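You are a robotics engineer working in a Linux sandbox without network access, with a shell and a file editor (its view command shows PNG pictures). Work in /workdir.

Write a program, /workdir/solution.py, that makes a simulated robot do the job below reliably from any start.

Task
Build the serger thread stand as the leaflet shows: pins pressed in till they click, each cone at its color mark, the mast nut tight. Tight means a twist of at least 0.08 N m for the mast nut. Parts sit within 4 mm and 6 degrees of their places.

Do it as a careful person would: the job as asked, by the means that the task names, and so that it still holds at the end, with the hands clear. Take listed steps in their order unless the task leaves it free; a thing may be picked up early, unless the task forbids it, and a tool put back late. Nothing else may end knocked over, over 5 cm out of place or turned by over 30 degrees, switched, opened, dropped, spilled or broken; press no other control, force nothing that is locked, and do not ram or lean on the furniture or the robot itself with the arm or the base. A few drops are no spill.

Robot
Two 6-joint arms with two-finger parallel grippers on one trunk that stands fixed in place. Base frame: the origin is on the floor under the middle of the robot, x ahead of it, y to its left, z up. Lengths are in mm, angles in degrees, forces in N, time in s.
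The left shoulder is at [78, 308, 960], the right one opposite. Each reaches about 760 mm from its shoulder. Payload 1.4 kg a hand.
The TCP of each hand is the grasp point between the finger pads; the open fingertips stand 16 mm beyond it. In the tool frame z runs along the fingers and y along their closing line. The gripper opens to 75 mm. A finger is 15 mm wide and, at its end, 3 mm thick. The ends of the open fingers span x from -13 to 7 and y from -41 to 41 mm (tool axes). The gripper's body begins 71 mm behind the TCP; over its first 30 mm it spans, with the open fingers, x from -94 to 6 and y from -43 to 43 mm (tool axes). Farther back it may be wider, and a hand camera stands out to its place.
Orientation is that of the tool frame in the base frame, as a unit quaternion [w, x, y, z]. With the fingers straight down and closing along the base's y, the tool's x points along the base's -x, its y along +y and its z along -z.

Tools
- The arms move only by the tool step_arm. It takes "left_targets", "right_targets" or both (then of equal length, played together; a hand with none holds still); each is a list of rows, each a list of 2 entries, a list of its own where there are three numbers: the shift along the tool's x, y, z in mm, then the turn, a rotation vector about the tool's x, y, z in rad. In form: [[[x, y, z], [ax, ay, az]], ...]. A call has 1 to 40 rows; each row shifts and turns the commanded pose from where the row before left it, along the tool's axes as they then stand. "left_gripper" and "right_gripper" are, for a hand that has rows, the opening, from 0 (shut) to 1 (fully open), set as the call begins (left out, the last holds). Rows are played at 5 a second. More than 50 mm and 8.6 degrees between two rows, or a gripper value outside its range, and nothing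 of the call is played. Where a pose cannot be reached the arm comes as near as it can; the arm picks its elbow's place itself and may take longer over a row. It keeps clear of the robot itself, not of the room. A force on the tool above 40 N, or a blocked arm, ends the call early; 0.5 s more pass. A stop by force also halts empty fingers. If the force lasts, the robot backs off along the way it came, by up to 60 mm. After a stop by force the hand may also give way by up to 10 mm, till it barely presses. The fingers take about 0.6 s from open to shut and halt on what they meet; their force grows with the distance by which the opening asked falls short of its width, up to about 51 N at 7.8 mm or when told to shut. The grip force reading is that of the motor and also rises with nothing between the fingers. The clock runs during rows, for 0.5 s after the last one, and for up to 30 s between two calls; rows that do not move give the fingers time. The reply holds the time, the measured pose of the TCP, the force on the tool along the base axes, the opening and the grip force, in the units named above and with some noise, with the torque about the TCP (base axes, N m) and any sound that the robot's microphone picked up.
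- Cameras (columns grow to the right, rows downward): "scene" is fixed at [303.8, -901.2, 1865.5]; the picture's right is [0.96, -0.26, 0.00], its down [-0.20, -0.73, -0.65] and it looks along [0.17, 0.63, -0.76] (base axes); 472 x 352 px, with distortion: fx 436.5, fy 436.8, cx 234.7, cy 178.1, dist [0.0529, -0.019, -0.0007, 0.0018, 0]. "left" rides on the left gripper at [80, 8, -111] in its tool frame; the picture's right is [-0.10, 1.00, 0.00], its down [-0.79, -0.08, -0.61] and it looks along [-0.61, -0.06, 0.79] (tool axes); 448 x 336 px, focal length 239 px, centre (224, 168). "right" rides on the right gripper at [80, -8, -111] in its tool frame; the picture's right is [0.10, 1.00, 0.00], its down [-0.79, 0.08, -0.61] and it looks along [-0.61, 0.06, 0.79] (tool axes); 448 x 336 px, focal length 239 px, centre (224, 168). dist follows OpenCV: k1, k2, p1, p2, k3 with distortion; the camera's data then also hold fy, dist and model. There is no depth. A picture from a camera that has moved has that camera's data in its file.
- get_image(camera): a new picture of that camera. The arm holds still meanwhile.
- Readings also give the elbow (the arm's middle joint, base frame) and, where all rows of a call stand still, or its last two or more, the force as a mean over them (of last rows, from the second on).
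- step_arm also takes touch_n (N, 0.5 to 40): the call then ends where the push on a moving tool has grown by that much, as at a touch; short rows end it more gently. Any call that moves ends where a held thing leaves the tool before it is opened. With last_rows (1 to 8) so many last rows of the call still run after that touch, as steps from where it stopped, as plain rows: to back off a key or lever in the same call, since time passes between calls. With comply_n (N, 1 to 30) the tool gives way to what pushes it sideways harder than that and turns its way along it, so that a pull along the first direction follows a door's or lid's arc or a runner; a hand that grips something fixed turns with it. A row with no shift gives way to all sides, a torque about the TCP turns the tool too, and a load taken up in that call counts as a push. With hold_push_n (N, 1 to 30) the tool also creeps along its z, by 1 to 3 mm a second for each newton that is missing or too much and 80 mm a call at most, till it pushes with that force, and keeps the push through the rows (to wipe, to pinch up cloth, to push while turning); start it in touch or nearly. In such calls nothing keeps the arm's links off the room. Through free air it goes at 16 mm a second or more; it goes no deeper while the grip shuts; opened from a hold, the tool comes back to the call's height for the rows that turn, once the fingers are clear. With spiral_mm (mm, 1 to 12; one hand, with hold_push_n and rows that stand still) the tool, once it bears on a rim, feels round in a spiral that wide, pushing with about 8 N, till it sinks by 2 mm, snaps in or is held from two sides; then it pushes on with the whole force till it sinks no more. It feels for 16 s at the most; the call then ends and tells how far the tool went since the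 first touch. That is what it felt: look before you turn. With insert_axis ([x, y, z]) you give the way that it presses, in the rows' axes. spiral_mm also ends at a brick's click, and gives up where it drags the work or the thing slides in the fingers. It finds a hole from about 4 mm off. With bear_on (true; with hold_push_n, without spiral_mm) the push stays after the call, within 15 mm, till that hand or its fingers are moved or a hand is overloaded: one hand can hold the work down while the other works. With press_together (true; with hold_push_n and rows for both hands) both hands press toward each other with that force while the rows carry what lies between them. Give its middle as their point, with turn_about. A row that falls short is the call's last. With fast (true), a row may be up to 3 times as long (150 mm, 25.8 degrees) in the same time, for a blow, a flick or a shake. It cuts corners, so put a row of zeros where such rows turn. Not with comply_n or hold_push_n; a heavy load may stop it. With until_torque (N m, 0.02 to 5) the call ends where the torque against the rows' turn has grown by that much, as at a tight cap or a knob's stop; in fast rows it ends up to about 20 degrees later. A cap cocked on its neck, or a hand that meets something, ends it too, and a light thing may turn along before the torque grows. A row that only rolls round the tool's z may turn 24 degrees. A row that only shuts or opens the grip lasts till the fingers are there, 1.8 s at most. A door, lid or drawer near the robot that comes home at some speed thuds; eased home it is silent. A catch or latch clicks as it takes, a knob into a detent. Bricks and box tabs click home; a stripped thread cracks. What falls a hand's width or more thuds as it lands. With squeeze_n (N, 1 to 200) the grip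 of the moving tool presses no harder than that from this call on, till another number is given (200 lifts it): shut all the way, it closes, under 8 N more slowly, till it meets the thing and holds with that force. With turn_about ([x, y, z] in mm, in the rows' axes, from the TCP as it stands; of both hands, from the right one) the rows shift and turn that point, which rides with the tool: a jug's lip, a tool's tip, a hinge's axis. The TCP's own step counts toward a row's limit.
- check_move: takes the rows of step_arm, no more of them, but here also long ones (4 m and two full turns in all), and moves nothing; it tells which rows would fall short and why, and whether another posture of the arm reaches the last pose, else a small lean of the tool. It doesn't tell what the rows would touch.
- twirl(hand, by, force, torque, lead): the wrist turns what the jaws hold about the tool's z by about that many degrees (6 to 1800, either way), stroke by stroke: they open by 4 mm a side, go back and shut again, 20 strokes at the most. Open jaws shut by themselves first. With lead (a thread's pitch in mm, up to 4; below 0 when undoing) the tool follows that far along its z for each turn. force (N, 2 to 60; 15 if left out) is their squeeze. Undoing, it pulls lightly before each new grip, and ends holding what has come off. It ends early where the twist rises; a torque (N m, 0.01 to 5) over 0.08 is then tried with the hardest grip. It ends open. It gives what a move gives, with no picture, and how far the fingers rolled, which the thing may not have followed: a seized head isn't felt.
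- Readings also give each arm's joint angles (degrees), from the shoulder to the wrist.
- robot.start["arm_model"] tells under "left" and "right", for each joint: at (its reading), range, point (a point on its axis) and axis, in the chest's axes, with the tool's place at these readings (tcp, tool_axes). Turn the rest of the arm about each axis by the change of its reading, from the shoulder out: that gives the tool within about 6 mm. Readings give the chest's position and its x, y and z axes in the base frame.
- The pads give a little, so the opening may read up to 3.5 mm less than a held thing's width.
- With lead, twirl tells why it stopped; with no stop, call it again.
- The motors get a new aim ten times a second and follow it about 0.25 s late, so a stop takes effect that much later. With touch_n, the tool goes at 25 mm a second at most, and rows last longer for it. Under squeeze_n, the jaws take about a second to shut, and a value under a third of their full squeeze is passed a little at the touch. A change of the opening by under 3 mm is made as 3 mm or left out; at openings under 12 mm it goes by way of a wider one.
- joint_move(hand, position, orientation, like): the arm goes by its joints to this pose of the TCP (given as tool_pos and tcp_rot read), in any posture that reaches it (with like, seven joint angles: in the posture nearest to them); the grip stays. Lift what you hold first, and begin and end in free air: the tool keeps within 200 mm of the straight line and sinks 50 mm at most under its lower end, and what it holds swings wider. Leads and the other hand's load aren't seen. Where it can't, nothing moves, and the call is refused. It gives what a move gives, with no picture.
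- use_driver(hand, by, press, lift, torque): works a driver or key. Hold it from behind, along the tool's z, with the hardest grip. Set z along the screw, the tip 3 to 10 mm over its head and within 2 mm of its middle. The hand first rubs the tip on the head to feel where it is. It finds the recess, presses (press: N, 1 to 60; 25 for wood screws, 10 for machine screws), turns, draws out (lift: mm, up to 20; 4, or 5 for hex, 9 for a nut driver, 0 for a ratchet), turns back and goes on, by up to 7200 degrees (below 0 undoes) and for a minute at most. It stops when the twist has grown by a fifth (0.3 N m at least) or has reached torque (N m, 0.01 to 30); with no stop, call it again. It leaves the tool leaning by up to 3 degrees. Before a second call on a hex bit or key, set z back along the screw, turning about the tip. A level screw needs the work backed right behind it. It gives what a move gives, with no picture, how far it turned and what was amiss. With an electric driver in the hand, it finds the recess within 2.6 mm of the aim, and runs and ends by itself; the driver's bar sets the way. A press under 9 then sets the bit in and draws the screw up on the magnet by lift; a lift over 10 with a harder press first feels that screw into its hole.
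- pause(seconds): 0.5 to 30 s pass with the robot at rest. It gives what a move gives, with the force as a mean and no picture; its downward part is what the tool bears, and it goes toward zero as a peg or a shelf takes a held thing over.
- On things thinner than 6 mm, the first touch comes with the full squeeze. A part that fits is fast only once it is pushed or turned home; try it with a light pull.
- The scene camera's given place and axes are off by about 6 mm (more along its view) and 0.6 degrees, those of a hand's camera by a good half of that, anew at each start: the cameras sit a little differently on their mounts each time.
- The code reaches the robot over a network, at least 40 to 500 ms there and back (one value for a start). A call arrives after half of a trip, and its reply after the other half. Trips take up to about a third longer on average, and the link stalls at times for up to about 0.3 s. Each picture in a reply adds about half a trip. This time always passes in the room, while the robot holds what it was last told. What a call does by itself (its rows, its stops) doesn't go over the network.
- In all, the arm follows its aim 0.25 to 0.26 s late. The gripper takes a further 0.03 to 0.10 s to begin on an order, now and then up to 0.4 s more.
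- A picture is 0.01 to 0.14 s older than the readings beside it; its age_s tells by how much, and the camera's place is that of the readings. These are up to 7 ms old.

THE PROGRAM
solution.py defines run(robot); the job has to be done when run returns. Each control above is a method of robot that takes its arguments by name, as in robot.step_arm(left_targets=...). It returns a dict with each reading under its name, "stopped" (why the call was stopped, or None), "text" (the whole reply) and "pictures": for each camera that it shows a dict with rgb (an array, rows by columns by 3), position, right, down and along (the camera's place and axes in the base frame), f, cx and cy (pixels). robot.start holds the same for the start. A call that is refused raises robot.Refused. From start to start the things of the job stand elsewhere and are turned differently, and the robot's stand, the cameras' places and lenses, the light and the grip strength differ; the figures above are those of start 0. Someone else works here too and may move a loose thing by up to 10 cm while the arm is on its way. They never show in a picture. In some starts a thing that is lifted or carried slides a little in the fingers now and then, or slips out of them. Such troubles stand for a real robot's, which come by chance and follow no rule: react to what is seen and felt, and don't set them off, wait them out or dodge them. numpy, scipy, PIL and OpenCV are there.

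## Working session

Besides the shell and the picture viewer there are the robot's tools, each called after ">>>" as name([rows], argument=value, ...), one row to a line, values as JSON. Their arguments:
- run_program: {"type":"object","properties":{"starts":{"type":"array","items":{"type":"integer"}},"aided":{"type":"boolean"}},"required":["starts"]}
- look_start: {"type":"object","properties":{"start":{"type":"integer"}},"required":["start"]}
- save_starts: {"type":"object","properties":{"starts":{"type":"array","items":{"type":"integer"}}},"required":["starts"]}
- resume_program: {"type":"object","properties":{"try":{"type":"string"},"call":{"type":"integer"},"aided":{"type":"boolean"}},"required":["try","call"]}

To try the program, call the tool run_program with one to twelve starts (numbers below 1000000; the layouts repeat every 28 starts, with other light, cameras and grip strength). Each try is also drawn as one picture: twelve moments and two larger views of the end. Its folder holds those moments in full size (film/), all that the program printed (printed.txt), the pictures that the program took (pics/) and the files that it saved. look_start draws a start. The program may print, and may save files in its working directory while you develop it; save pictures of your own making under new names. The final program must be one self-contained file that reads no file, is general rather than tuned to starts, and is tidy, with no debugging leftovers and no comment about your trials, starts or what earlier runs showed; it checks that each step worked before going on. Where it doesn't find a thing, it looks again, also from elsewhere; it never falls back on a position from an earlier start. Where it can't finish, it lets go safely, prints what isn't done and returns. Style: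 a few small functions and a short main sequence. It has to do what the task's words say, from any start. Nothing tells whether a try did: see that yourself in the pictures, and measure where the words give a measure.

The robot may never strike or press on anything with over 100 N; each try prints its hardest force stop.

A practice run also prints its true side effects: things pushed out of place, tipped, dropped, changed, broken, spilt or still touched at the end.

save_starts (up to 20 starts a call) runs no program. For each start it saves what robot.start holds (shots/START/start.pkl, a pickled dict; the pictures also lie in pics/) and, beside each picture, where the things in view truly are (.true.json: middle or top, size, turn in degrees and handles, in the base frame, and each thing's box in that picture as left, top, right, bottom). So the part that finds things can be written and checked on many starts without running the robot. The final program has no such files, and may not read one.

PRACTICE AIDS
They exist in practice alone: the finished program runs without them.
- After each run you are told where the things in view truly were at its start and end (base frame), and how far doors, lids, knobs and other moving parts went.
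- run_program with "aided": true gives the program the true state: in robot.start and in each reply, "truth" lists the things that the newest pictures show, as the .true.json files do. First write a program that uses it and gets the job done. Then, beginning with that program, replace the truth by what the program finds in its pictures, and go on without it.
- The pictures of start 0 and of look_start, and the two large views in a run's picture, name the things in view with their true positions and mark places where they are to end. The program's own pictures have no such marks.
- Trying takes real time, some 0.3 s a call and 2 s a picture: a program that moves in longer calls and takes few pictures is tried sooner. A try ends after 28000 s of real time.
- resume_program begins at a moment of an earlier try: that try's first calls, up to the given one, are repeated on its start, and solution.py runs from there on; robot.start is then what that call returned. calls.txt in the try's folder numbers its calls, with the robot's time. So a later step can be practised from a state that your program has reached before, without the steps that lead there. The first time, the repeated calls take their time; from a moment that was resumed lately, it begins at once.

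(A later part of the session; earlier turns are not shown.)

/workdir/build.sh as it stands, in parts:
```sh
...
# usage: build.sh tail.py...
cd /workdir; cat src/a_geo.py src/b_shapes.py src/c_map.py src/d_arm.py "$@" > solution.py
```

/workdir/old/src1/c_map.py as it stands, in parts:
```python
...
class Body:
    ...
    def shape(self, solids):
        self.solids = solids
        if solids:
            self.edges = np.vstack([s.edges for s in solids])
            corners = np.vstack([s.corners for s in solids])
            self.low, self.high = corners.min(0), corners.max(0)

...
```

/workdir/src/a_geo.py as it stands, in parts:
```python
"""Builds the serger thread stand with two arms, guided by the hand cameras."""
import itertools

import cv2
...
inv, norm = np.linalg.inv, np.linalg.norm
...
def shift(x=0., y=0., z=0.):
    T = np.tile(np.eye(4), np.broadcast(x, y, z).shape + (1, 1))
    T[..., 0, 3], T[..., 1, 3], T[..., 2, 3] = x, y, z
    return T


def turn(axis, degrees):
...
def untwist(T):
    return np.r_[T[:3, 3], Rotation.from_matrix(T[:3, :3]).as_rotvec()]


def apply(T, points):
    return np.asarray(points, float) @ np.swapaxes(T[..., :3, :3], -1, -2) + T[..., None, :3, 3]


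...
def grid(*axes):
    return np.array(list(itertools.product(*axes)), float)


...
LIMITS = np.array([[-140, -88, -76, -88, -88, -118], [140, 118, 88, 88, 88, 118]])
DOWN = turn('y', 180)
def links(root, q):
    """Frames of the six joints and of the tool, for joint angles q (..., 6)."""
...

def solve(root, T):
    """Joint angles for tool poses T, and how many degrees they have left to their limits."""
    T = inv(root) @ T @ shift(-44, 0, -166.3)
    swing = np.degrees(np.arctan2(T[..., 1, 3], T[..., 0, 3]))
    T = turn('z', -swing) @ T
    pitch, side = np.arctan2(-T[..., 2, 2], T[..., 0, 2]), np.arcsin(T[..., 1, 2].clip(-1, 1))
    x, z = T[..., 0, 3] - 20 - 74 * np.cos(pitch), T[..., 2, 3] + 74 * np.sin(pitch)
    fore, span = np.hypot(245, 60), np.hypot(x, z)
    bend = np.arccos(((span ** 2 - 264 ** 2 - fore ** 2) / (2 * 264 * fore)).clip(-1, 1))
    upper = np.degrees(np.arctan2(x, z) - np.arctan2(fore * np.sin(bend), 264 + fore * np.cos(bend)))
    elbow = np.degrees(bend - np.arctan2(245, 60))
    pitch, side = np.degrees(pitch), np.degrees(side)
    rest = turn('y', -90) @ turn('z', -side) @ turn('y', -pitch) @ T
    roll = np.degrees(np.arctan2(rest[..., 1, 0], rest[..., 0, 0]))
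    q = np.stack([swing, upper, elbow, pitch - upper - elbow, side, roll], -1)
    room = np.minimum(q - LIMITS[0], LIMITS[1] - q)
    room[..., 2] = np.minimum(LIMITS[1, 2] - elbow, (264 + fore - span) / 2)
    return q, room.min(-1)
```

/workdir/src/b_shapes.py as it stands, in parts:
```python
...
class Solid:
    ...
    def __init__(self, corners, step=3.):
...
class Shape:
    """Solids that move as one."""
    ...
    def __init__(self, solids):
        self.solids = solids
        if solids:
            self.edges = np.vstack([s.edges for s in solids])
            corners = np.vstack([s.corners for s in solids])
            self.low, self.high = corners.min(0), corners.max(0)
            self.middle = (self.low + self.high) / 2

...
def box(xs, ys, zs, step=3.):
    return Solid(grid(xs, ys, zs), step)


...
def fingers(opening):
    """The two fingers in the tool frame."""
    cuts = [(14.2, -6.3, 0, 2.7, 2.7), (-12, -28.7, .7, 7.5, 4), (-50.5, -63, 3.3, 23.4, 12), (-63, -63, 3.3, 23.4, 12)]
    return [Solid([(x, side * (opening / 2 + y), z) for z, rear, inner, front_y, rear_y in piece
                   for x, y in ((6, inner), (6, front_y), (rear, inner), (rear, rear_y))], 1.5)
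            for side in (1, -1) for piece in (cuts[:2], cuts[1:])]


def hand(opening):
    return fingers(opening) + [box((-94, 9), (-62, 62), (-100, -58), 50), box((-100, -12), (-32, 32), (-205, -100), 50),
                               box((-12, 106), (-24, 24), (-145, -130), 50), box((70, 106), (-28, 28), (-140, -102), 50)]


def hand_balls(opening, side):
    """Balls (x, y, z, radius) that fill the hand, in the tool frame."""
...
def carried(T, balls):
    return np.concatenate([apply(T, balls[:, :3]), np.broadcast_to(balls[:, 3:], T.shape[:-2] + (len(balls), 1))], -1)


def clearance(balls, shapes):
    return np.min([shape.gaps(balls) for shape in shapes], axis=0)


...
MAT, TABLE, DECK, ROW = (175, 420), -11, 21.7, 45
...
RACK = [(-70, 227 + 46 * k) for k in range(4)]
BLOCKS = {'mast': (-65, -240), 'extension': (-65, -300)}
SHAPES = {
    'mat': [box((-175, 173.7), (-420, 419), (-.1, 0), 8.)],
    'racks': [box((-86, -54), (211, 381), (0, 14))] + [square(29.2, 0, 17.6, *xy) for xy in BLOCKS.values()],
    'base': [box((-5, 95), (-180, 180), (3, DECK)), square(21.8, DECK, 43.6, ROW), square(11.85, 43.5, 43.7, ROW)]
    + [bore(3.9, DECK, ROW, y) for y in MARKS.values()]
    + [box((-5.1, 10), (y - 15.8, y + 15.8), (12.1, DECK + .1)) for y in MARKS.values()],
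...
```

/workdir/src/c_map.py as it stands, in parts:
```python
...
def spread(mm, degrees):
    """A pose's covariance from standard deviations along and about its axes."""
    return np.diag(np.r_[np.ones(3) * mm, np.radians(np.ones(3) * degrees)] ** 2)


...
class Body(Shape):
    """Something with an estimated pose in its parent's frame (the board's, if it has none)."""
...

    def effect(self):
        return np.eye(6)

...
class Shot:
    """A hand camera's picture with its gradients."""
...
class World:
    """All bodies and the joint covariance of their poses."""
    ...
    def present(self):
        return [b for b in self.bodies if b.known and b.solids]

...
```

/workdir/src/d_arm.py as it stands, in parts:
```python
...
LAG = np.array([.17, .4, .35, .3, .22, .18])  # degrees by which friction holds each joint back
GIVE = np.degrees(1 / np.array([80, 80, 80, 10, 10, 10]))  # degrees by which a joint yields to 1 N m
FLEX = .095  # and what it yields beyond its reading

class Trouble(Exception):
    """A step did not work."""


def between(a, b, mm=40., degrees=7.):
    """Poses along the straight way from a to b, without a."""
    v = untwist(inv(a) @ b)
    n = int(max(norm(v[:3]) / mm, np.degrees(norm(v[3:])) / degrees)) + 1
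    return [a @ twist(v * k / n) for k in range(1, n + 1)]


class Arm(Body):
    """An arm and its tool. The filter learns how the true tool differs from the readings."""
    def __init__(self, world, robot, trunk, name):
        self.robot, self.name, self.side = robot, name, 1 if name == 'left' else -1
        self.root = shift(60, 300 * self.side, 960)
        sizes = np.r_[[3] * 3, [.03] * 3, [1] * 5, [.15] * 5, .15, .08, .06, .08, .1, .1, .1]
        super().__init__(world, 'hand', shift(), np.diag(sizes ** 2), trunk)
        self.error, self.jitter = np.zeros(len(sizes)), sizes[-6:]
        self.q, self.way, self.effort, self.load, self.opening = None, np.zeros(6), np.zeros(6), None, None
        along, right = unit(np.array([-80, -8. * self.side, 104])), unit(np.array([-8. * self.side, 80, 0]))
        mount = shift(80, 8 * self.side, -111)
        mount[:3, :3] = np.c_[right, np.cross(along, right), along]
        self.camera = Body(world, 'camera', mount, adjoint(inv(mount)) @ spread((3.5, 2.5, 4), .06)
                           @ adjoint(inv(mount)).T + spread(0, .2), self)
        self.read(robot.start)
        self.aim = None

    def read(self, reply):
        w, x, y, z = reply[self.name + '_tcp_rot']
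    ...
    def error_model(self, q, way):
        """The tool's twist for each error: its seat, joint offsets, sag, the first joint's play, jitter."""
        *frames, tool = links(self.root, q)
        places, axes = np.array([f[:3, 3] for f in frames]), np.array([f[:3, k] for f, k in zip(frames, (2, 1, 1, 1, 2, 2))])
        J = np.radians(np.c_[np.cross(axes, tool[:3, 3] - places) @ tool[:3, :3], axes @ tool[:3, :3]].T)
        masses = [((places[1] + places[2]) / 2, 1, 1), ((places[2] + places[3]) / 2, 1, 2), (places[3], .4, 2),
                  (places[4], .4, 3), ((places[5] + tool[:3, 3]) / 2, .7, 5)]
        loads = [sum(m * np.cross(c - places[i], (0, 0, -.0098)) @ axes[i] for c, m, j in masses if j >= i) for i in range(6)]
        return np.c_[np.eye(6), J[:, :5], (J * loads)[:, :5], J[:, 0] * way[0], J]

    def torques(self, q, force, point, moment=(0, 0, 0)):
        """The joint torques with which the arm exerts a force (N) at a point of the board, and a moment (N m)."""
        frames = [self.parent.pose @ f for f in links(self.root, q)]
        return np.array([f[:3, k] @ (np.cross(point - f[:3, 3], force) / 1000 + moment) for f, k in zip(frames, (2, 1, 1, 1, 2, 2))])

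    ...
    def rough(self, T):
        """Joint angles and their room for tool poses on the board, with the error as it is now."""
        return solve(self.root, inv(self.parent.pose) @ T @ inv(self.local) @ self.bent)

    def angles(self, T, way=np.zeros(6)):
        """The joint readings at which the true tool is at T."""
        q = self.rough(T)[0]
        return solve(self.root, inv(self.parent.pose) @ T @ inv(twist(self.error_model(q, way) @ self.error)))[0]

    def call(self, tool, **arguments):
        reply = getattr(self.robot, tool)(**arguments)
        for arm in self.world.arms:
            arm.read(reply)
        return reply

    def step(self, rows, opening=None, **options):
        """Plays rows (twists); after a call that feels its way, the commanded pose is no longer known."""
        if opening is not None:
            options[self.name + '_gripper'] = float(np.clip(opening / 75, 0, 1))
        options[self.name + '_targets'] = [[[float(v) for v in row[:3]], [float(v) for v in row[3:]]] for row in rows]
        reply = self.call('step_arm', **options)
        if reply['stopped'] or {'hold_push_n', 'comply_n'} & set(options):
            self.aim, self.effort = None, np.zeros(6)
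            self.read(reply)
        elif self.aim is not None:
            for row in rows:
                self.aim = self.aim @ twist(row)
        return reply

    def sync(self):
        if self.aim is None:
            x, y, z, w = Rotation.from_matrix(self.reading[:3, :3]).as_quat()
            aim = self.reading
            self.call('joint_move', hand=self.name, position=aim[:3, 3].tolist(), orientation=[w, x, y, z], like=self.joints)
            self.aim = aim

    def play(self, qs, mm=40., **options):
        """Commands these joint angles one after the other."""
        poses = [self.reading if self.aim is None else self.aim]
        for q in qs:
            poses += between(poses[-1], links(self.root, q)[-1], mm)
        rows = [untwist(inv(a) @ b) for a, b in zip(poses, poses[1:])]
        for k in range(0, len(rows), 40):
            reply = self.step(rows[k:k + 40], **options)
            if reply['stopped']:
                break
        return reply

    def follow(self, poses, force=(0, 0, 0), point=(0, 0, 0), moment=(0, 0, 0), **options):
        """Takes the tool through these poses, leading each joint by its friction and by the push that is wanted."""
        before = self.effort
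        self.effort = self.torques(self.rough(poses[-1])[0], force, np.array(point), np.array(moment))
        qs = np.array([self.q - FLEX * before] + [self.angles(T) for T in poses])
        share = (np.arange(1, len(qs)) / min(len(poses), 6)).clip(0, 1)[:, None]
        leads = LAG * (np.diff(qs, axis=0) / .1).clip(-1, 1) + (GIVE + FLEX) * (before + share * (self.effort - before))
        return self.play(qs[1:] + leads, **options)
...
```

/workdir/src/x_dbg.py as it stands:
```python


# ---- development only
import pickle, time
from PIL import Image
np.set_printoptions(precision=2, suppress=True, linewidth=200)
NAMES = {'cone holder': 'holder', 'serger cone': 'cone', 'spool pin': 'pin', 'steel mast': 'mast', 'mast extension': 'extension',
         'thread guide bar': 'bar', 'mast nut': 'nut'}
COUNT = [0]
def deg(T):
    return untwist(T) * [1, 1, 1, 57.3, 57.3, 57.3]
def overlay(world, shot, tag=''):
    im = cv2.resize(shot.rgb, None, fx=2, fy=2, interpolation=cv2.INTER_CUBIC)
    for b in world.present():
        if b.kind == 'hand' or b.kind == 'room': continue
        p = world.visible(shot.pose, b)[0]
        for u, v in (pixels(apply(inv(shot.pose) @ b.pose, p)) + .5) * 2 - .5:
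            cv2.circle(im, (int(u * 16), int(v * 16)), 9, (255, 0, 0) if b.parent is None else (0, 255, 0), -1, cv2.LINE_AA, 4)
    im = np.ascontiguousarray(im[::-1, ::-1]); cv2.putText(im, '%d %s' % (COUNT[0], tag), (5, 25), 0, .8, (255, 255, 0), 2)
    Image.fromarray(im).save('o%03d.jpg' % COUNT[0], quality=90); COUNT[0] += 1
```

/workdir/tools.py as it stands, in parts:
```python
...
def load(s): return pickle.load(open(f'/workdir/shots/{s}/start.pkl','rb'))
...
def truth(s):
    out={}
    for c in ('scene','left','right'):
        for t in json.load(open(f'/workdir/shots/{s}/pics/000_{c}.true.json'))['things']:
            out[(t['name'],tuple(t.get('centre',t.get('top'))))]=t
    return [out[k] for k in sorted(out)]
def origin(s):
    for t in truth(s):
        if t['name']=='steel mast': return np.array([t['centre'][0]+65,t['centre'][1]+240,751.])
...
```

```bash
cd /workdir
python - <<'E'
p='src/a_geo.py'; s=open(p).read()
s=s.replace("import itertools\n","import functools\nimport itertools\nfrom collections import namedtuple\n")
s=s.replace('''def solve(root, T):''','''def joint_axes(frames):
    """The places and directions of the joints' axes, each (..., 6, 3)."""
    return (np.stack([f[..., :3, 3] for f in frames[:6]], -2),
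            np.stack([f[..., :3, k] for f, k in zip(frames, (2, 1, 1, 1, 2, 2))], -2))


def solve(root, T):''')
open(p,'w').write(s)

p='src/d_arm.py'; s=open(p).read()
s=s.replace('''        places, axes = np.array([f[:3, 3] for f in frames]), np.array([f[:3, k] for f, k in zip(frames, (2, 1, 1, 1, 2, 2))])
''','''        places, axes = joint_axes(frames)
''')
a=s.index('    def torques'); b=s.index('    def effect')
s=s[:a]+'''    def levers(self, q, point):
        """The joint torques (N m) with which the arm pushes a point of the board down with 1 N."""
        places, axes = joint_axes(links(self.parent.pose @ self.root, q))
        return (axes * np.cross(point - places, (0, 0, -.001))).sum(-1)

'''+s[b:]
s=s.replace('''        self.aim = None

    def read''','''        self.aim, self.trim, self.side_taken = None, np.zeros(6), np.zeros(6)

    def read''')
a=s.index('    def step(self'); 
s=s[:a]+'''    def step(self, rows, opening=None, **options):
        """Plays rows (twists). After a stop the commanded pose is no longer known."""
        if opening is not None:
            options[self.name + '_gripper'] = float(np.clip(opening / 75, 0, 1))
        options[self.name + '_targets'] = [[[float(v) for v in row[:3]], [float(v) for v in row[3:]]] for row in rows]
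        reply = self.call('step_arm', **options)
        if reply['stopped']:
            self.aim, self.effort = None, np.zeros(6)
            raise Trouble('the %s arm was stopped: %s' % (self.name, reply['stopped']))
        if self.aim is not None:
            self.aim = functools.reduce(np.matmul, map(twist, rows), self.aim)
        return reply['text']

    def sync(self):
        """Makes the commanded pose known."""
        if self.aim is None:
            aim = self.reading
            x, y, z, w = Rotation.from_matrix(aim[:3, :3]).as_quat()
            self.call('joint_move', hand=self.name, position=aim[:3, 3].tolist(), orientation=[w, x, y, z], like=self.joints)
            self.aim = aim

    def play(self, qs):
        """Commands these joint angles one after the other; returns the replies' text."""
        self.sync()
        poses = [self.aim]
        for q in qs:
            poses += between(poses[-1], links(self.root, q)[-1])
        rows = [untwist(inv(a) @ b) for a, b in zip(poses, poses[1:])]
        return ' '.join(self.step(rows[k:k + 40]) for k in range(0, len(rows), 40))

    def follow(self, poses):
        """Takes the tool through these poses, leading each joint by its friction."""
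        qs, self.effort = np.array([self.q] + [self.angles(T) for T in poses]), np.zeros(6)
        return self.play(qs[1:] + self.trim + LAG * (np.diff(qs, axis=0) / .1).clip(-1, 1))

    def line(self, T, mm=12.):
        return self.follow(between(self.pose, T, mm))

    def settle(self, T, within=1.):
        for _ in range(3):
            if norm((T - self.pose)[:3, 3]) < within:
                break
            miss = self.angles(T, self.way) - self.q
            way = np.where(abs(miss) > .06, np.sign(miss), self.way)
            self.play([solve(self.root, self.aim)[0] + miss + .7 * LAG * (way - self.way)])

    def approach(self, T, point, within=.4):
        """Brings a point of the tool down to its place. Each joint comes from the same side every time, so that its
        friction repeats and the error that is left can be trimmed away."""
        self.effort = np.zeros(6)
        down = self.angles(T) - self.angles(shift(z=7) @ T)
        self.side_taken = way = np.where(down > -.1, 1., -1.)
        goal, run = self.angles(T, way), way * np.maximum(abs(down), .5)
        for _ in range(4):
            self.play(goal + self.trim + np.outer((-1, -1, 1, 1, 1), way * LAG) - np.outer((1, 1, .6, .25, 0), run))
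            self.trim = self.trim + .8 * (goal - self.q)
            if norm((apply(T, [point]) - apply(self.pose, [point]))[0] * (1, 1, .3)) < within:
                break

    def push(self, poses, force, point):
        """Goes on from an approach through these poses, while a downward push on a point grows to this force."""
        qs = np.array([self.angles(T, self.side_taken) for T in poses])
        efforts = np.linspace(self.effort, force * self.levers(qs[-1], point), 5)[1:]
        self.effort = efforts[-1]
        yields = (GIVE + FLEX) * efforts[np.arange(len(qs)).clip(0, 3)]
        return self.play(qs + self.trim + self.side_taken * LAG + yields)

    def grip(self, opening, squeeze=200):
        self.step(np.zeros((3, 6)), opening, squeeze_n=squeeze)

    def outline(self, q, opening):
        """Balls around the hand, the forearm and the load for joint angles q (..., 6), and the tool's poses."""
        frames = links(self.parent.pose @ self.root, q)
        tool = frames[6] @ inv(self.bent) @ self.local
        return np.concatenate([carried(tool, hand_balls(opening, self.side)), carried(frames[3], FOREARM)], -2), tool

    def obstacles(self, *ignored):
        return [b for b in self.world.present() if b is not self and b.parent is not self and b not in ignored]

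    def free(self, a, b, margin):
        """Whether the joints can go straight from a to b, no nearer to anything than the margin or than the ends are."""
        balls, tool = self.outline(np.linspace(a, b, int(abs(b - a).max() / 2.5) + 2), self.opening)
        if self.load:
            balls = np.concatenate([balls, carried(tool @ self.load.local, self.load.balls())], -2)
        way = np.r_[0, norm(np.diff(tool[:, :3, 3], axis=0), axis=1).cumsum()]
        for body in self.obstacles():
            gaps = body.gaps(balls)
            if (gaps < np.minimum(margin, np.minimum(gaps[0] + .15 * way, gaps[-1] + .15 * (way[-1] - way)) - .5)).any():
                return False
        return True

    def route(self, goal, margin=20):
        """Joint angles that lead to the goal without touching anything."""
        if self.free(self.q, goal, margin):
            return [goal]
        random, ends = self.world.random, links(self.root, np.array([self.q, goal]))[-1]
        for attempt in range(300):
            size = 30 + attempt
            lifted = shift(*(random.normal(size=(3, 2)) * size * .4 + [[-.3 * size], [0], [size]])) @ ends
            vias = (solve(self.root, lifted)[0] + random.normal(size=(2, 6)) * size * .08).clip(LIMITS[0] + 6, LIMITS[1] - 6)
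            vias[:, 2] = vias[:, 2].clip(-55, 80)
            for path in ([vias.mean(0)], list(vias)):
                stops = [self.q, *path, goal]
                if all(self.free(a, b, margin * (1 - attempt / 500)) for a, b in zip(stops, stops[1:])):
                    return stops[1:]
        raise Trouble('no free way for the %s arm' % self.name)

    def travel(self, T):
        self.sync()
        stops, self.effort = [self.q] + self.route(self.angles(T)), np.zeros(6)
        qs = np.vstack([np.linspace(a, b, int(abs(b - a).max() / 4.5) + 2)[1:] for a, b in zip(stops, stops[1:])])
        qs[-1] += LAG * (stops[-1] - stops[-2]).clip(-1, 1)
        self.play(qs)

    def park(self):
        T = self.parent.pose @ shift(290, 450 * self.side, 1000) @ turn('y', -15) @ DOWN
        if norm((T - self.pose)[:3, 3]) > 30:
            self.travel(T)

    def snap(self):
        return Shot(self.robot.get_image(camera=self.name)['pictures'][self.name]['rgb'])

    @property
    def other(self):
        return self.world.arms[self.side > 0]
'''
s=s.replace('''

class Trouble''','''
FOREARM = np.array([(0, 0, 0, 42.), (40, 0, 0, 40), (-60, 0, 0, 36), (-120, 0, 0, 36)])


class Trouble''',1)
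open(p,'w').write(s)
E
cat > src/e_plan.py <<'E'


# ---------------------------------------------------------------- grasps and plans

# For each kind: the turn about its axis that leaves it the same, and where to grip it (place, width, cost).
GRIPS = {
    'pin': (15, [(shift(z=74), 11.4, 0), (shift(z=50), 11.4, .1), (shift(z=26), 11.4, .15)]),
    'holder': (15, [(shift(z=20), 39, 0)]),
    'cone': (15, [(shift(z=72), 46, 0), (shift(z=38), 52, .1)]),
    'mast': (90, [(shift(z=z), 18.6, cost) for z, cost in ((97, .03), (80, 0), (45, .1))]),
    'extension': (90, [(shift(z=82), 19.4, 0), (shift(z=40), 11.8, .1), (shift(z=15), 11.8, .15)]),
    'bar': (180, [(shift(0, y, 6) @ way, width, abs(y) / 600) for y in (-97, -32, 32, 97)
                  for way, width in ((turn('z', 90), 20.2), (turn('x', 90), 12), (turn('x', -90), 12))]),
    'nut': (15, [(shift(z=9), 27, 0)]),
}
SPARE = 22  # by how much the fingers open wider than a part
Grasp = namedtuple('Grasp', 'arm tool width')
Plan = namedtuple('Plan', 'score first second meeting')


def spins(kind):
    return turn('z', np.arange(0, 360, GRIPS[kind][0]))


@functools.lru_cache(None)
def grasps(kind):
    """All tool poses in a part's frame (spin, variant), and each variant's width and cost."""
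    table, part = [], Shape(SHAPES[kind])
    for (place, width, cost), back in itertools.product(GRIPS[kind][1], (0, 5, 10)):
        tools = place @ turn('y', np.arange(0, 360, 6)) @ shift(z=-back)
        gaps = part.gaps(carried(tools, hand_balls(width + 2, 0)))
        table += [(tool, width, cost + back / 80) for tool in tools[gaps > 0]]
    tools, widths, costs = map(np.array, zip(*table))
    return spins(kind)[:, None] @ tools, widths, costs


def rate(arm, tools, widths, rise, part, force=0):
    """How well an arm can work at these tool poses, come to them, rise and press: up to 1; below 0 it can't."""
    q, room = arm.rough(np.array([tools, tools @ shift(z=-45), shift(z=rise) @ tools]))
    room, score = room.min(0), np.full(tools.shape[:-2], -1.)
    obstacles = [b for b in arm.obstacles(part, arm.other) if b.kind != 'leaflet']
    for width in np.unique(widths):
        some = (room > 2) & (widths == width)
        if some.any():
            gap = clearance(arm.outline(q[:, some], min(width + SPARE, 75))[0], obstacles).min(0)
            score[some] = np.where(gap > 1, np.minimum(room[some] / 12, 1) * np.minimum(.3 + gap / 10, 1), -1)
    across = (-arm.side * apply(inv(arm.parent.pose), tools[..., None, :3, 3])[..., 0, 1]).clip(0)
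    ease = 1 - .0015 * abs(q[0, ..., 4:]).sum(-1) - across / 2000 - .15 * (1 + tools[..., 2, 2])
    if force:
        ease *= np.minimum(strength(arm, q[0], tools[..., None, :3, 3]) / force, 1) ** 2
    return np.where(score > 0, score * ease, -1)


def strength(arm, q, point):
    """The downward force that the wrist can keep up without being taken for blocked."""
    torques = arm.levers(q, point)
    spare = np.where(torques > 0, LIMITS[1] - q, q - LIMITS[0]) / GIVE
    return (np.minimum(spare, 3.7) / (abs(torques) + 1e-6))[..., 3:].min(-1)


def ratings(part, pose, rise, force=0):
    """For both arms: the score of every grasp of the part at this pose."""
    tools, widths, costs = grasps(part.kind)
    return [rate(arm, pose @ tools, widths, rise, part, force) * (1 - costs) for arm in part.world.arms]


def plan_direct(part, here, there):
    tools, widths, _ = grasps(part.kind)
    for arm, a, b in zip(part.world.arms, here, there):
        scores = a.clip(0) * b.max(0).clip(0)
        spin, k = np.unravel_index(scores.argmax(), scores.shape)
        yield Plan(np.sqrt(scores.max()), Grasp(arm, tools[spin, k], widths[k]), None, None)


def meeting(first, second, part):
    """A pose in the air at which both hands reach their grasps of the part, and how well they do."""
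    world = part.world
    poses = shift(*world.random.uniform((280, -100, 930), (480, 100, 1100), (1200, 3)).T)
    poses[:, :3, :3] = Rotation.from_quat(world.random.normal(size=(1200, 4))).as_matrix()
    poses = world.trunk.pose @ poses @ shift(*-part.middle)
    reached = [g.arm.rough(np.array([poses @ g.tool, poses @ g.tool @ shift(z=-60)])) for g in (first, second)]
    score = np.min([room.min(0) for _, room in reached], axis=0).clip(None, 25) / 25 - poses[:, 2, 3] / 2000
    for k in np.argsort(-score)[:8]:
        balls = np.vstack([g.arm.outline(q[0, k], 75)[0] for g, (q, _) in zip((first, second), reached)])
        if clearance(np.vstack([balls, carried(poses[k], part.balls())]), first.arm.obstacles(part, second.arm)) > 19:
            return score[k], poses[k]
    return -1, None


def plan_handover(part, here, there):
    tools, widths, _ = grasps(part.kind)
    random, wide = part.world.random, min(widths.max() + SPARE, 75)
    swept = Shape(hand(widths.min()) + fingers(wide))
    for giver, a, b in zip(part.world.arms, here, there[::-1]):
        if min(a.max(), b.max()) <= 0:
            continue
        i, j = (random.choice(np.flatnonzero(s.max(0) > 0), 2500) for s in (a, b))
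        firsts, seconds = tools[a.argmax(0)[i], i], tools[random.integers(len(tools), size=2500), j]
        apart = shift(z=np.array([[0], [0], [45]])) @ inv(firsts) @ seconds @ shift(z=np.array([[0], [-45], [0]]))
        gap = swept.gaps(carried(apart, np.vstack([hand_balls(w, -giver.side) for w in (widths.min(), wide)]))).min(0)
        scores = np.sqrt(a.max(0)[i] * b.max(0)[j]) * np.minimum(.3 + gap / 15, 1) * (gap > 1)
        for k in np.argsort(-scores)[:30]:
            if scores[k] > 0:
                first, second = Grasp(giver, firsts[k], widths[i[k]]), Grasp(giver.other, seconds[k], widths[j[k]])
                ease, pose = meeting(first, second, part)
                yield Plan(.7 * scores[k] * min(ease + .3, 1), first, second, pose)


def plan(part, here, there, enough=.45):
    """The best way to take a part from one place to another, with one hand or from hand to hand."""
    best = max(plan_direct(part, here, there), key=lambda p: p.score)
    if best.score < enough:
        best = max([best, *plan_handover(part, here, there)], key=lambda p: p.score)
    return best


def rests(part):
    """Free places on the mat, between the arms, where a part can be put down."""
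    world, lies = part.world, part.kind in ('pin', 'mast', 'extension')
    middle = world.trunk.pose[:2, 3] + (400, 0)
    others = [b for b in world.present() if b is not part and b.kind not in ('mat', 'ground', 'hand')]
    spots = grid(np.arange(-140, 141, 10), np.arange(-380, 381, 20))
    poses = shift(*spots.T) @ (shift(z=part.high[0]) @ turn('x', 90) if lies else shift()) @ shift(z=-part.middle[2] * lies)
    gaps = clearance(carried(poses, part.balls() + (0, 0, 0, 20)), others)
    costs = np.where(gaps > -5, norm(spots - middle, axis=1) - 5 * gaps, np.inf)
    for _ in range(6):
        k = costs.argmin()
        if costs[k] < np.inf:
            yield poses[k]
        costs[norm(spots - spots[k], axis=1) < 70] = np.inf


def plan_relay(part, here, there):
    """The best place to put a part down on its way, and the plan to get it there."""
    options = [(0, None, None)]
    for rest in rests(part):
        middle = ratings(part, rest, 30)
        second = plan(part, middle, there)
        if second.score > options[-1][0]:
            first = plan(part, here, middle)
            options = sorted(options + [(min(first.score, second.score), first, rest)], key=lambda o: o[0])
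        if options[-1][0] > .5:
            break
    return options[-1]
E
cat > t7.py <<'E'
import sys,time
exec(''.join(open('src/'+f).read() for f in ('a_geo.py','b_shapes.py','c_map.py','d_arm.py','e_plan.py','x_dbg.py')))
import tools as tl
class R: pass
def mk(s):
    r=R(); r.start=tl.load(s); o=tl.origin(s); w=World()
    w.trunk=Body(w,'trunk',shift(*-o),spread(3,.3)); w.arms=[Arm(w,r,w.trunk,n) for n in ('left','right')]
    w.fixed=[Body(w,k,shift(),spread(0,0)) for k in ('mat','racks','base')]
    g=Body(w,'ground',shift(),spread(0,0)); Shape.__init__(g,[box((-205,600),(-700,700),(-60,TABLE),500),box((-175,175),(-420,420),(-60,0),500),box((-100-o[0],165-o[0]),(-460-o[1],460-o[1]),(-200,110),500)])
    w.parts=[]
    for t in tl.truth(s):
        k=NAMES.get(t['name'])
        if k in (None,'pin','extension'): continue
        h=Shape(SHAPES[k]).high[2]; c=t['centre']-o
        T=shift(*c)@turn('z',t['yaw']+90 if k=='bar' else 0)
        if t['tilt']>5: T=T@(turn('y',t['tilt']) if c[0]>170 else turn('x',t['tilt']))
        w.parts.append(Body(w,k,T@shift(z=-h/2),spread(0,0)))
    w.parts+=[Body(w,'pin',shift(*xy,2),spread(0,0)) for xy in RACK]+[Body(w,'extension',shift(*BLOCKS['extension']),spread(0,0))]
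    return w
def desc(p):
    if p is None: return 'NONE'
    return '%.2f %s%s'%(p.score,p.first.arm.name[0],'>' if p.second else '')
if __name__=='__main__':
  for s in map(int,sys.argv[1:]):
    w=mk(s); t0=time.time(); out=[]
    ys=[-56,56,-138,138]
    jobs=[('pin',shift(ROW,y,DECK-12),20,30) for y in ys]+[('holder',shift(ROW,y,DECK),90,0) for y in ys]+[('cone',shift(ROW,y,DECK+4),86,0) for y in ys]+[('mast',shift(ROW,0,22),32,0),('extension',shift(ROW,0,112),30,0),('bar',shift(ROW,0,201.8),32,0),('nut',shift(ROW,0,213.8),20,0)]
    for kind,goal,rise,force in jobs:
        free=[p for p in w.parts if p.kind==kind and not p.done]
        if kind=='cone': free=sorted(free,key=lambda p:p.pose[0,3])[:1]
        there=ratings(free[0],goal,rise,force)
        opts=[(p,ratings(p,p.pose,30)) for p in free]
        p,here=max(opts,key=lambda o:(max(q.score for q in plan_direct(o[0],o[1],there)),max(h.max() for h in o[1])))
        pl=plan(p,here,there); txt=desc(pl)
        if pl.score<.35:
            sc,f,rest=plan_relay(p,here,there); txt+=' (here %.2f %.2f there %.2f %.2f; relay %.2f %s)'%(here[0].max(),here[1].max(),there[0].max(),there[1].max(),sc,desc(f))
        out.append(kind[0]+' '+txt); p.local=goal; p.done=True
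    print(s,'%.0fs'%(time.time()-t0),' | '.join(out),flush=True)
E
export OMP_NUM_THREADS=1 OPENBLAS_NUM_THREADS=1; (python t7.py 0 2 5 24 & python t7.py 16 6 7 25; wait)
```

```text
0 28s p 0.81 r | p 0.94 l | p 0.75 r | p 0.96 l | h 0.90 r | h 0.86 r | h 0.87 r | h 0.00 l (here -0.88 0.86 there 0.90 0.30; relay 0.88 0.89 r) | c 0.89 l | c 0.94 l | c 0.52 l | c 0.95 l | m 0.90 r | e 0.90 r | b 0.00 l (here -0.71 -0.71 there 0.68 0.67; relay 0.00 0.00 l) | n 0.62 r
16 29s p 0.87 r | p 0.87 l | p 0.83 r | p 0.95 l | h 0.91 r | h 0.86 r | h 0.86 r | h 0.44 r | c 0.87 l | c 0.93 l | c 0.33 l> (here 0.95 -0.78 there -0.78 0.96; relay 0.95 0.95 l) | c 0.91 l | m 0.91 r | e 0.91 r | b 0.00 l (here -0.71 -0.71 there 0.66 0.68; relay 0.00 0.00 l) | n 0.66 r
2 35s p 0.98 l | p 0.99 l | p 0.95 l | p 0.99 l | h 0.90 r | h 0.87 r | h 0.92 r | h 0.48 l | c 0.98 l | c 0.98 l | c 0.95 l | c 0.49 l> | m 0.83 r | e 0.84 r | b 0.00 l (here -0.71 -0.71 there 0.71 0.72; relay 0.00 0.00 l) | n 0.52 l
6 34s p 0.98 l | p 0.98 l | p 0.91 l | p 0.98 l | h 0.90 r | h 0.76 r | h 0.88 r | h 0.54 l | c 0.96 l | c 0.98 l | c 0.91 l | c 0.00 l (here -0.78 -0.78 there 0.98 0.31; relay 0.00 0.00 l) | m 0.84 r | e 0.82 r | b 0.00 l (here -0.71 -0.71 there 0.66 0.65; relay 0.00 0.00 l) | n 0.52 l
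7 34s p 0.99 l | p 1.00 l | p 0.97 l | p 0.99 l | h 0.89 l | h 0.84 r | h 0.90 r | h 0.69 l | c 0.98 l | c 0.99 l | c 0.97 l | c 0.00 l (here 0.60 -0.78 there 0.99 -0.78; relay 0.54 0.54 l>) | m 0.86 l | e 0.86 l | b 0.00 l (here -0.71 -0.71 there 0.61 0.69; relay 0.00 0.00 l) | n 0.50 l
5 37s p 0.95 l | p 0.99 l | p 0.84 r | p 0.98 l | h 0.92 r | h 0.90 r | h 0.89 r | h 0.80 r | c 0.93 l | c 0.98 l | c 0.83 l | c 0.54 l> | m 0.91 r | e 0.93 r | b 0.00 l (here -0.71 -0.71 there 0.74 0.73; relay 0.00 0.00 l) | n 0.71 r
25 40s p 0.97 l | p 0.99 l | p 0.87 r | p 0.99 l | h 0.93 r | h 0.90 r | h 0.92 r | h 0.90 l | c 0.95 l | c 0.99 l | c 0.87 r | c 0.99 l | m 0.93 r | e 0.95 r | b 0.00 l (here -0.71 -0.71 there 0.80 0.79; relay 0.00 0.00 l) | n 0.58 r
24 40s p 0.96 l | p 0.98 l | p 0.78 r | p 0.99 l | h 0.91 r | h 0.80 r | h 0.87 r | h 0.34 r (here -0.88 0.88 there 0.92 0.71; relay 0.83 0.83 r) | c 0.95 l | c 0.97 l | c 0.86 l | c 0.93 l | m 0.87 r | e 0.88 r | b 0.00 l (here -0.71 -0.71 there 0.67 0.68; relay 0.00 0.00 l) | n 0.24 r> (here -0.88 0.44 there 0.80 0.80; relay 0.18 0.18 r>)
```

```bash
cd /workdir; export OMP_NUM_THREADS=1 OPENBLAS_NUM_THREADS=1
sed -i "s/(shift(z=38), 52, .1)\]/(shift(z=38), 52, .1), (shift(z=14), 55, .2)]/" src/e_plan.py
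cat > t8.py <<'E'
exec(open('t7.py').read().split("if __name__")[0])
w=mk(25); p=[p for p in w.parts if p.kind=='bar'][0]; print(p.pose)
T,W,C=grasps('bar'); print(T.shape)
t=p.pose@T; arm=w.arms[1]
q,room=arm.rough(t); v=t[...,2,2]<-.99
print(room[v], W[v[0]])
for b in arm.obstacles(p,arm.other): print(b.kind,b.gaps(arm.outline(q[v],42)[0]).min())
E
python t8.py
```

```text
[[  1.    -0.02   0.   -70.  ]
 [  0.02   1.     0.     0.  ]
 [  0.     0.     1.    -0.05]
 [  0.     0.     0.     1.  ]]
(2, 1276, 4, 4)
[ 59.63  54.81  49.74  58.71  53.9   48.82  57.78  52.98  47.9   54.64  48.41  41.97  53.83  47.59  41.12  53.01  46.76  40.27  47.62  39.73  30.26  46.91  39.16  29.87  46.19  38.4   29.45  24.05
  13.91   3.83  24.03  13.7    3.45  23.98  13.48   3.04 -22.17 -20.53 -19.16 -22.21 -20.53 -19.11 -22.26 -20.53 -19.06 -16.23 -14.22 -12.46 -16.28 -14.22 -12.4  -16.34 -14.22 -12.34  -8.92  -6.47
  -4.25  -8.99  -6.47  -4.17  -9.06  -6.47  -4.1    0.26   3.19   5.94   0.18   3.19   6.02   0.1    3.19   6.11] [20.2 20.2 20.2 20.2 20.2 20.2 20.2 20.2 20.2 20.2 20.2 20.2 20.2 20.2 20.2 20.2 20.2 20.2 20.2 20.2 20.2 20.2 20.2 20.2 20.2 20.2 20.2 20.2 20.2 20.2 20.2 20.2 20.2 20.2 20.2 20.2]
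mat -2.596153846153805
racks 30.0
base 30.0
ground -9.576631957996309
holder 26.949711439824732
holder 30.0
holder 30.0
holder 30.0
nut 30.0
cone 30.0
cone 30.0
cone 30.0
cone 30.0
mast 10.856418225950435
pin 10.662537572100163
pin 30.0
pin 30.0
pin 30.0
extension 30.0
```

```bash
cd /workdir; export OMP_NUM_THREADS=1 OPENBLAS_NUM_THREADS=1
sed -i "s/(0, 5, 10))/(0, 6, 11))/; s/np.minimum(.3 + gap \/ 10, 1), -1)/np.minimum(.5 + gap \/ 14, 1), -1)/" src/e_plan.py
(python t7.py $(seq 0 2 27) > /tmp/a.txt & python t7.py $(seq 1 2 27) > /tmp/b.txt; wait); sort -n /tmp/a.txt /tmp/b.txt | sed -E 's/[phcme] 0\.[6-9][0-9] [lr] \| //g; s/p 1.00 . \| //g'
```

```text
0 22s h 0.00 l (here -0.86 0.85 there 0.89 0.32; relay 0.87 0.88 r) | c 0.54 l | b 0.39 r> | n 0.67 r
1 26s h 0.34 r (here -0.86 0.87 there 0.90 0.79; relay 0.82 0.82 r) | b 0.38 r> | n 0.64 r
2 27s h 0.54 l | c 0.49 l> | b 0.39 l> | n 0.61 l
3 31s h 0.59 r | c 0.56 l> | b 0.39 l> | n 0.67 r
4 34s c 0.61 l> | b 0.38 r> | n 0.69 r
5 30s c 0.55 l> | b 0.38 l> | n 0.73 r
6 30s h 0.40 l | c 0.00 l (here -0.66 -0.66 there 0.98 0.35; relay 0.00 0.00 l) | b 0.38 l> | n 0.61 l
7 29s c 0.00 l (here 0.66 -0.66 there 0.99 -0.66; relay 0.57 0.57 l>) | b 0.38 l> | n 0.58 l
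8 32s c 0.61 l> | b 0.40 l> | n 0.71 r
9 30s b 0.39 l> | n 0.61 r
10 31s c 0.61 l> | b 0.40 r> | n 0.66 r
11 27s h 0.54 l | c 0.50 l> | b 0.40 l> | n 0.61 r
12 25s h 0.00 l (here -0.86 0.87 there 0.91 -0.86; relay 0.89 0.89 r) | b 0.37 l> | n 0.59 r
13 28s b 0.40 r> | n 0.63 r
14 24s h 0.40 r | b 0.37 r> | n 0.62 r
15 34s h 0.00 l (here -0.86 0.87 there 0.91 -0.86; relay 0.90 0.90 r) | c 0.14 l> (here 0.11 -0.66 there 0.98 0.35; relay 0.23 0.23 l>) | b 0.39 l> | n 0.57 r
16 22s h 0.49 r | c 0.38 l> | b 0.39 r> | n 0.68 r
17 31s b 0.40 r> | n 0.66 r
18 29s b 0.39 r> | n 0.66 r
19 30s b 0.39 r> | n 0.67 r
20 22s b 0.40 r> | n 0.68 r
21 23s b 0.38 l> | n 0.60 r
22 27s c 0.53 l> | b 0.39 l> | n 0.73 r
23 25s h 0.00 l (here -0.86 0.91 there 0.91 -0.86; relay 0.91 0.91 r) | b 0.38 l> | n 0.58 r
24 31s h 0.40 r | b 0.39 l> | n 0.29 r> (here -0.86 0.61 there 0.79 0.79; relay 0.28 0.28 r>)
25 31s b 0.39 r> | n 0.68 r
26 24s b 0.40 r> | n 0.60 r
27 25s h 0.54 l | c 0.49 l> | b 0.39 l> | n 0.61 r
```

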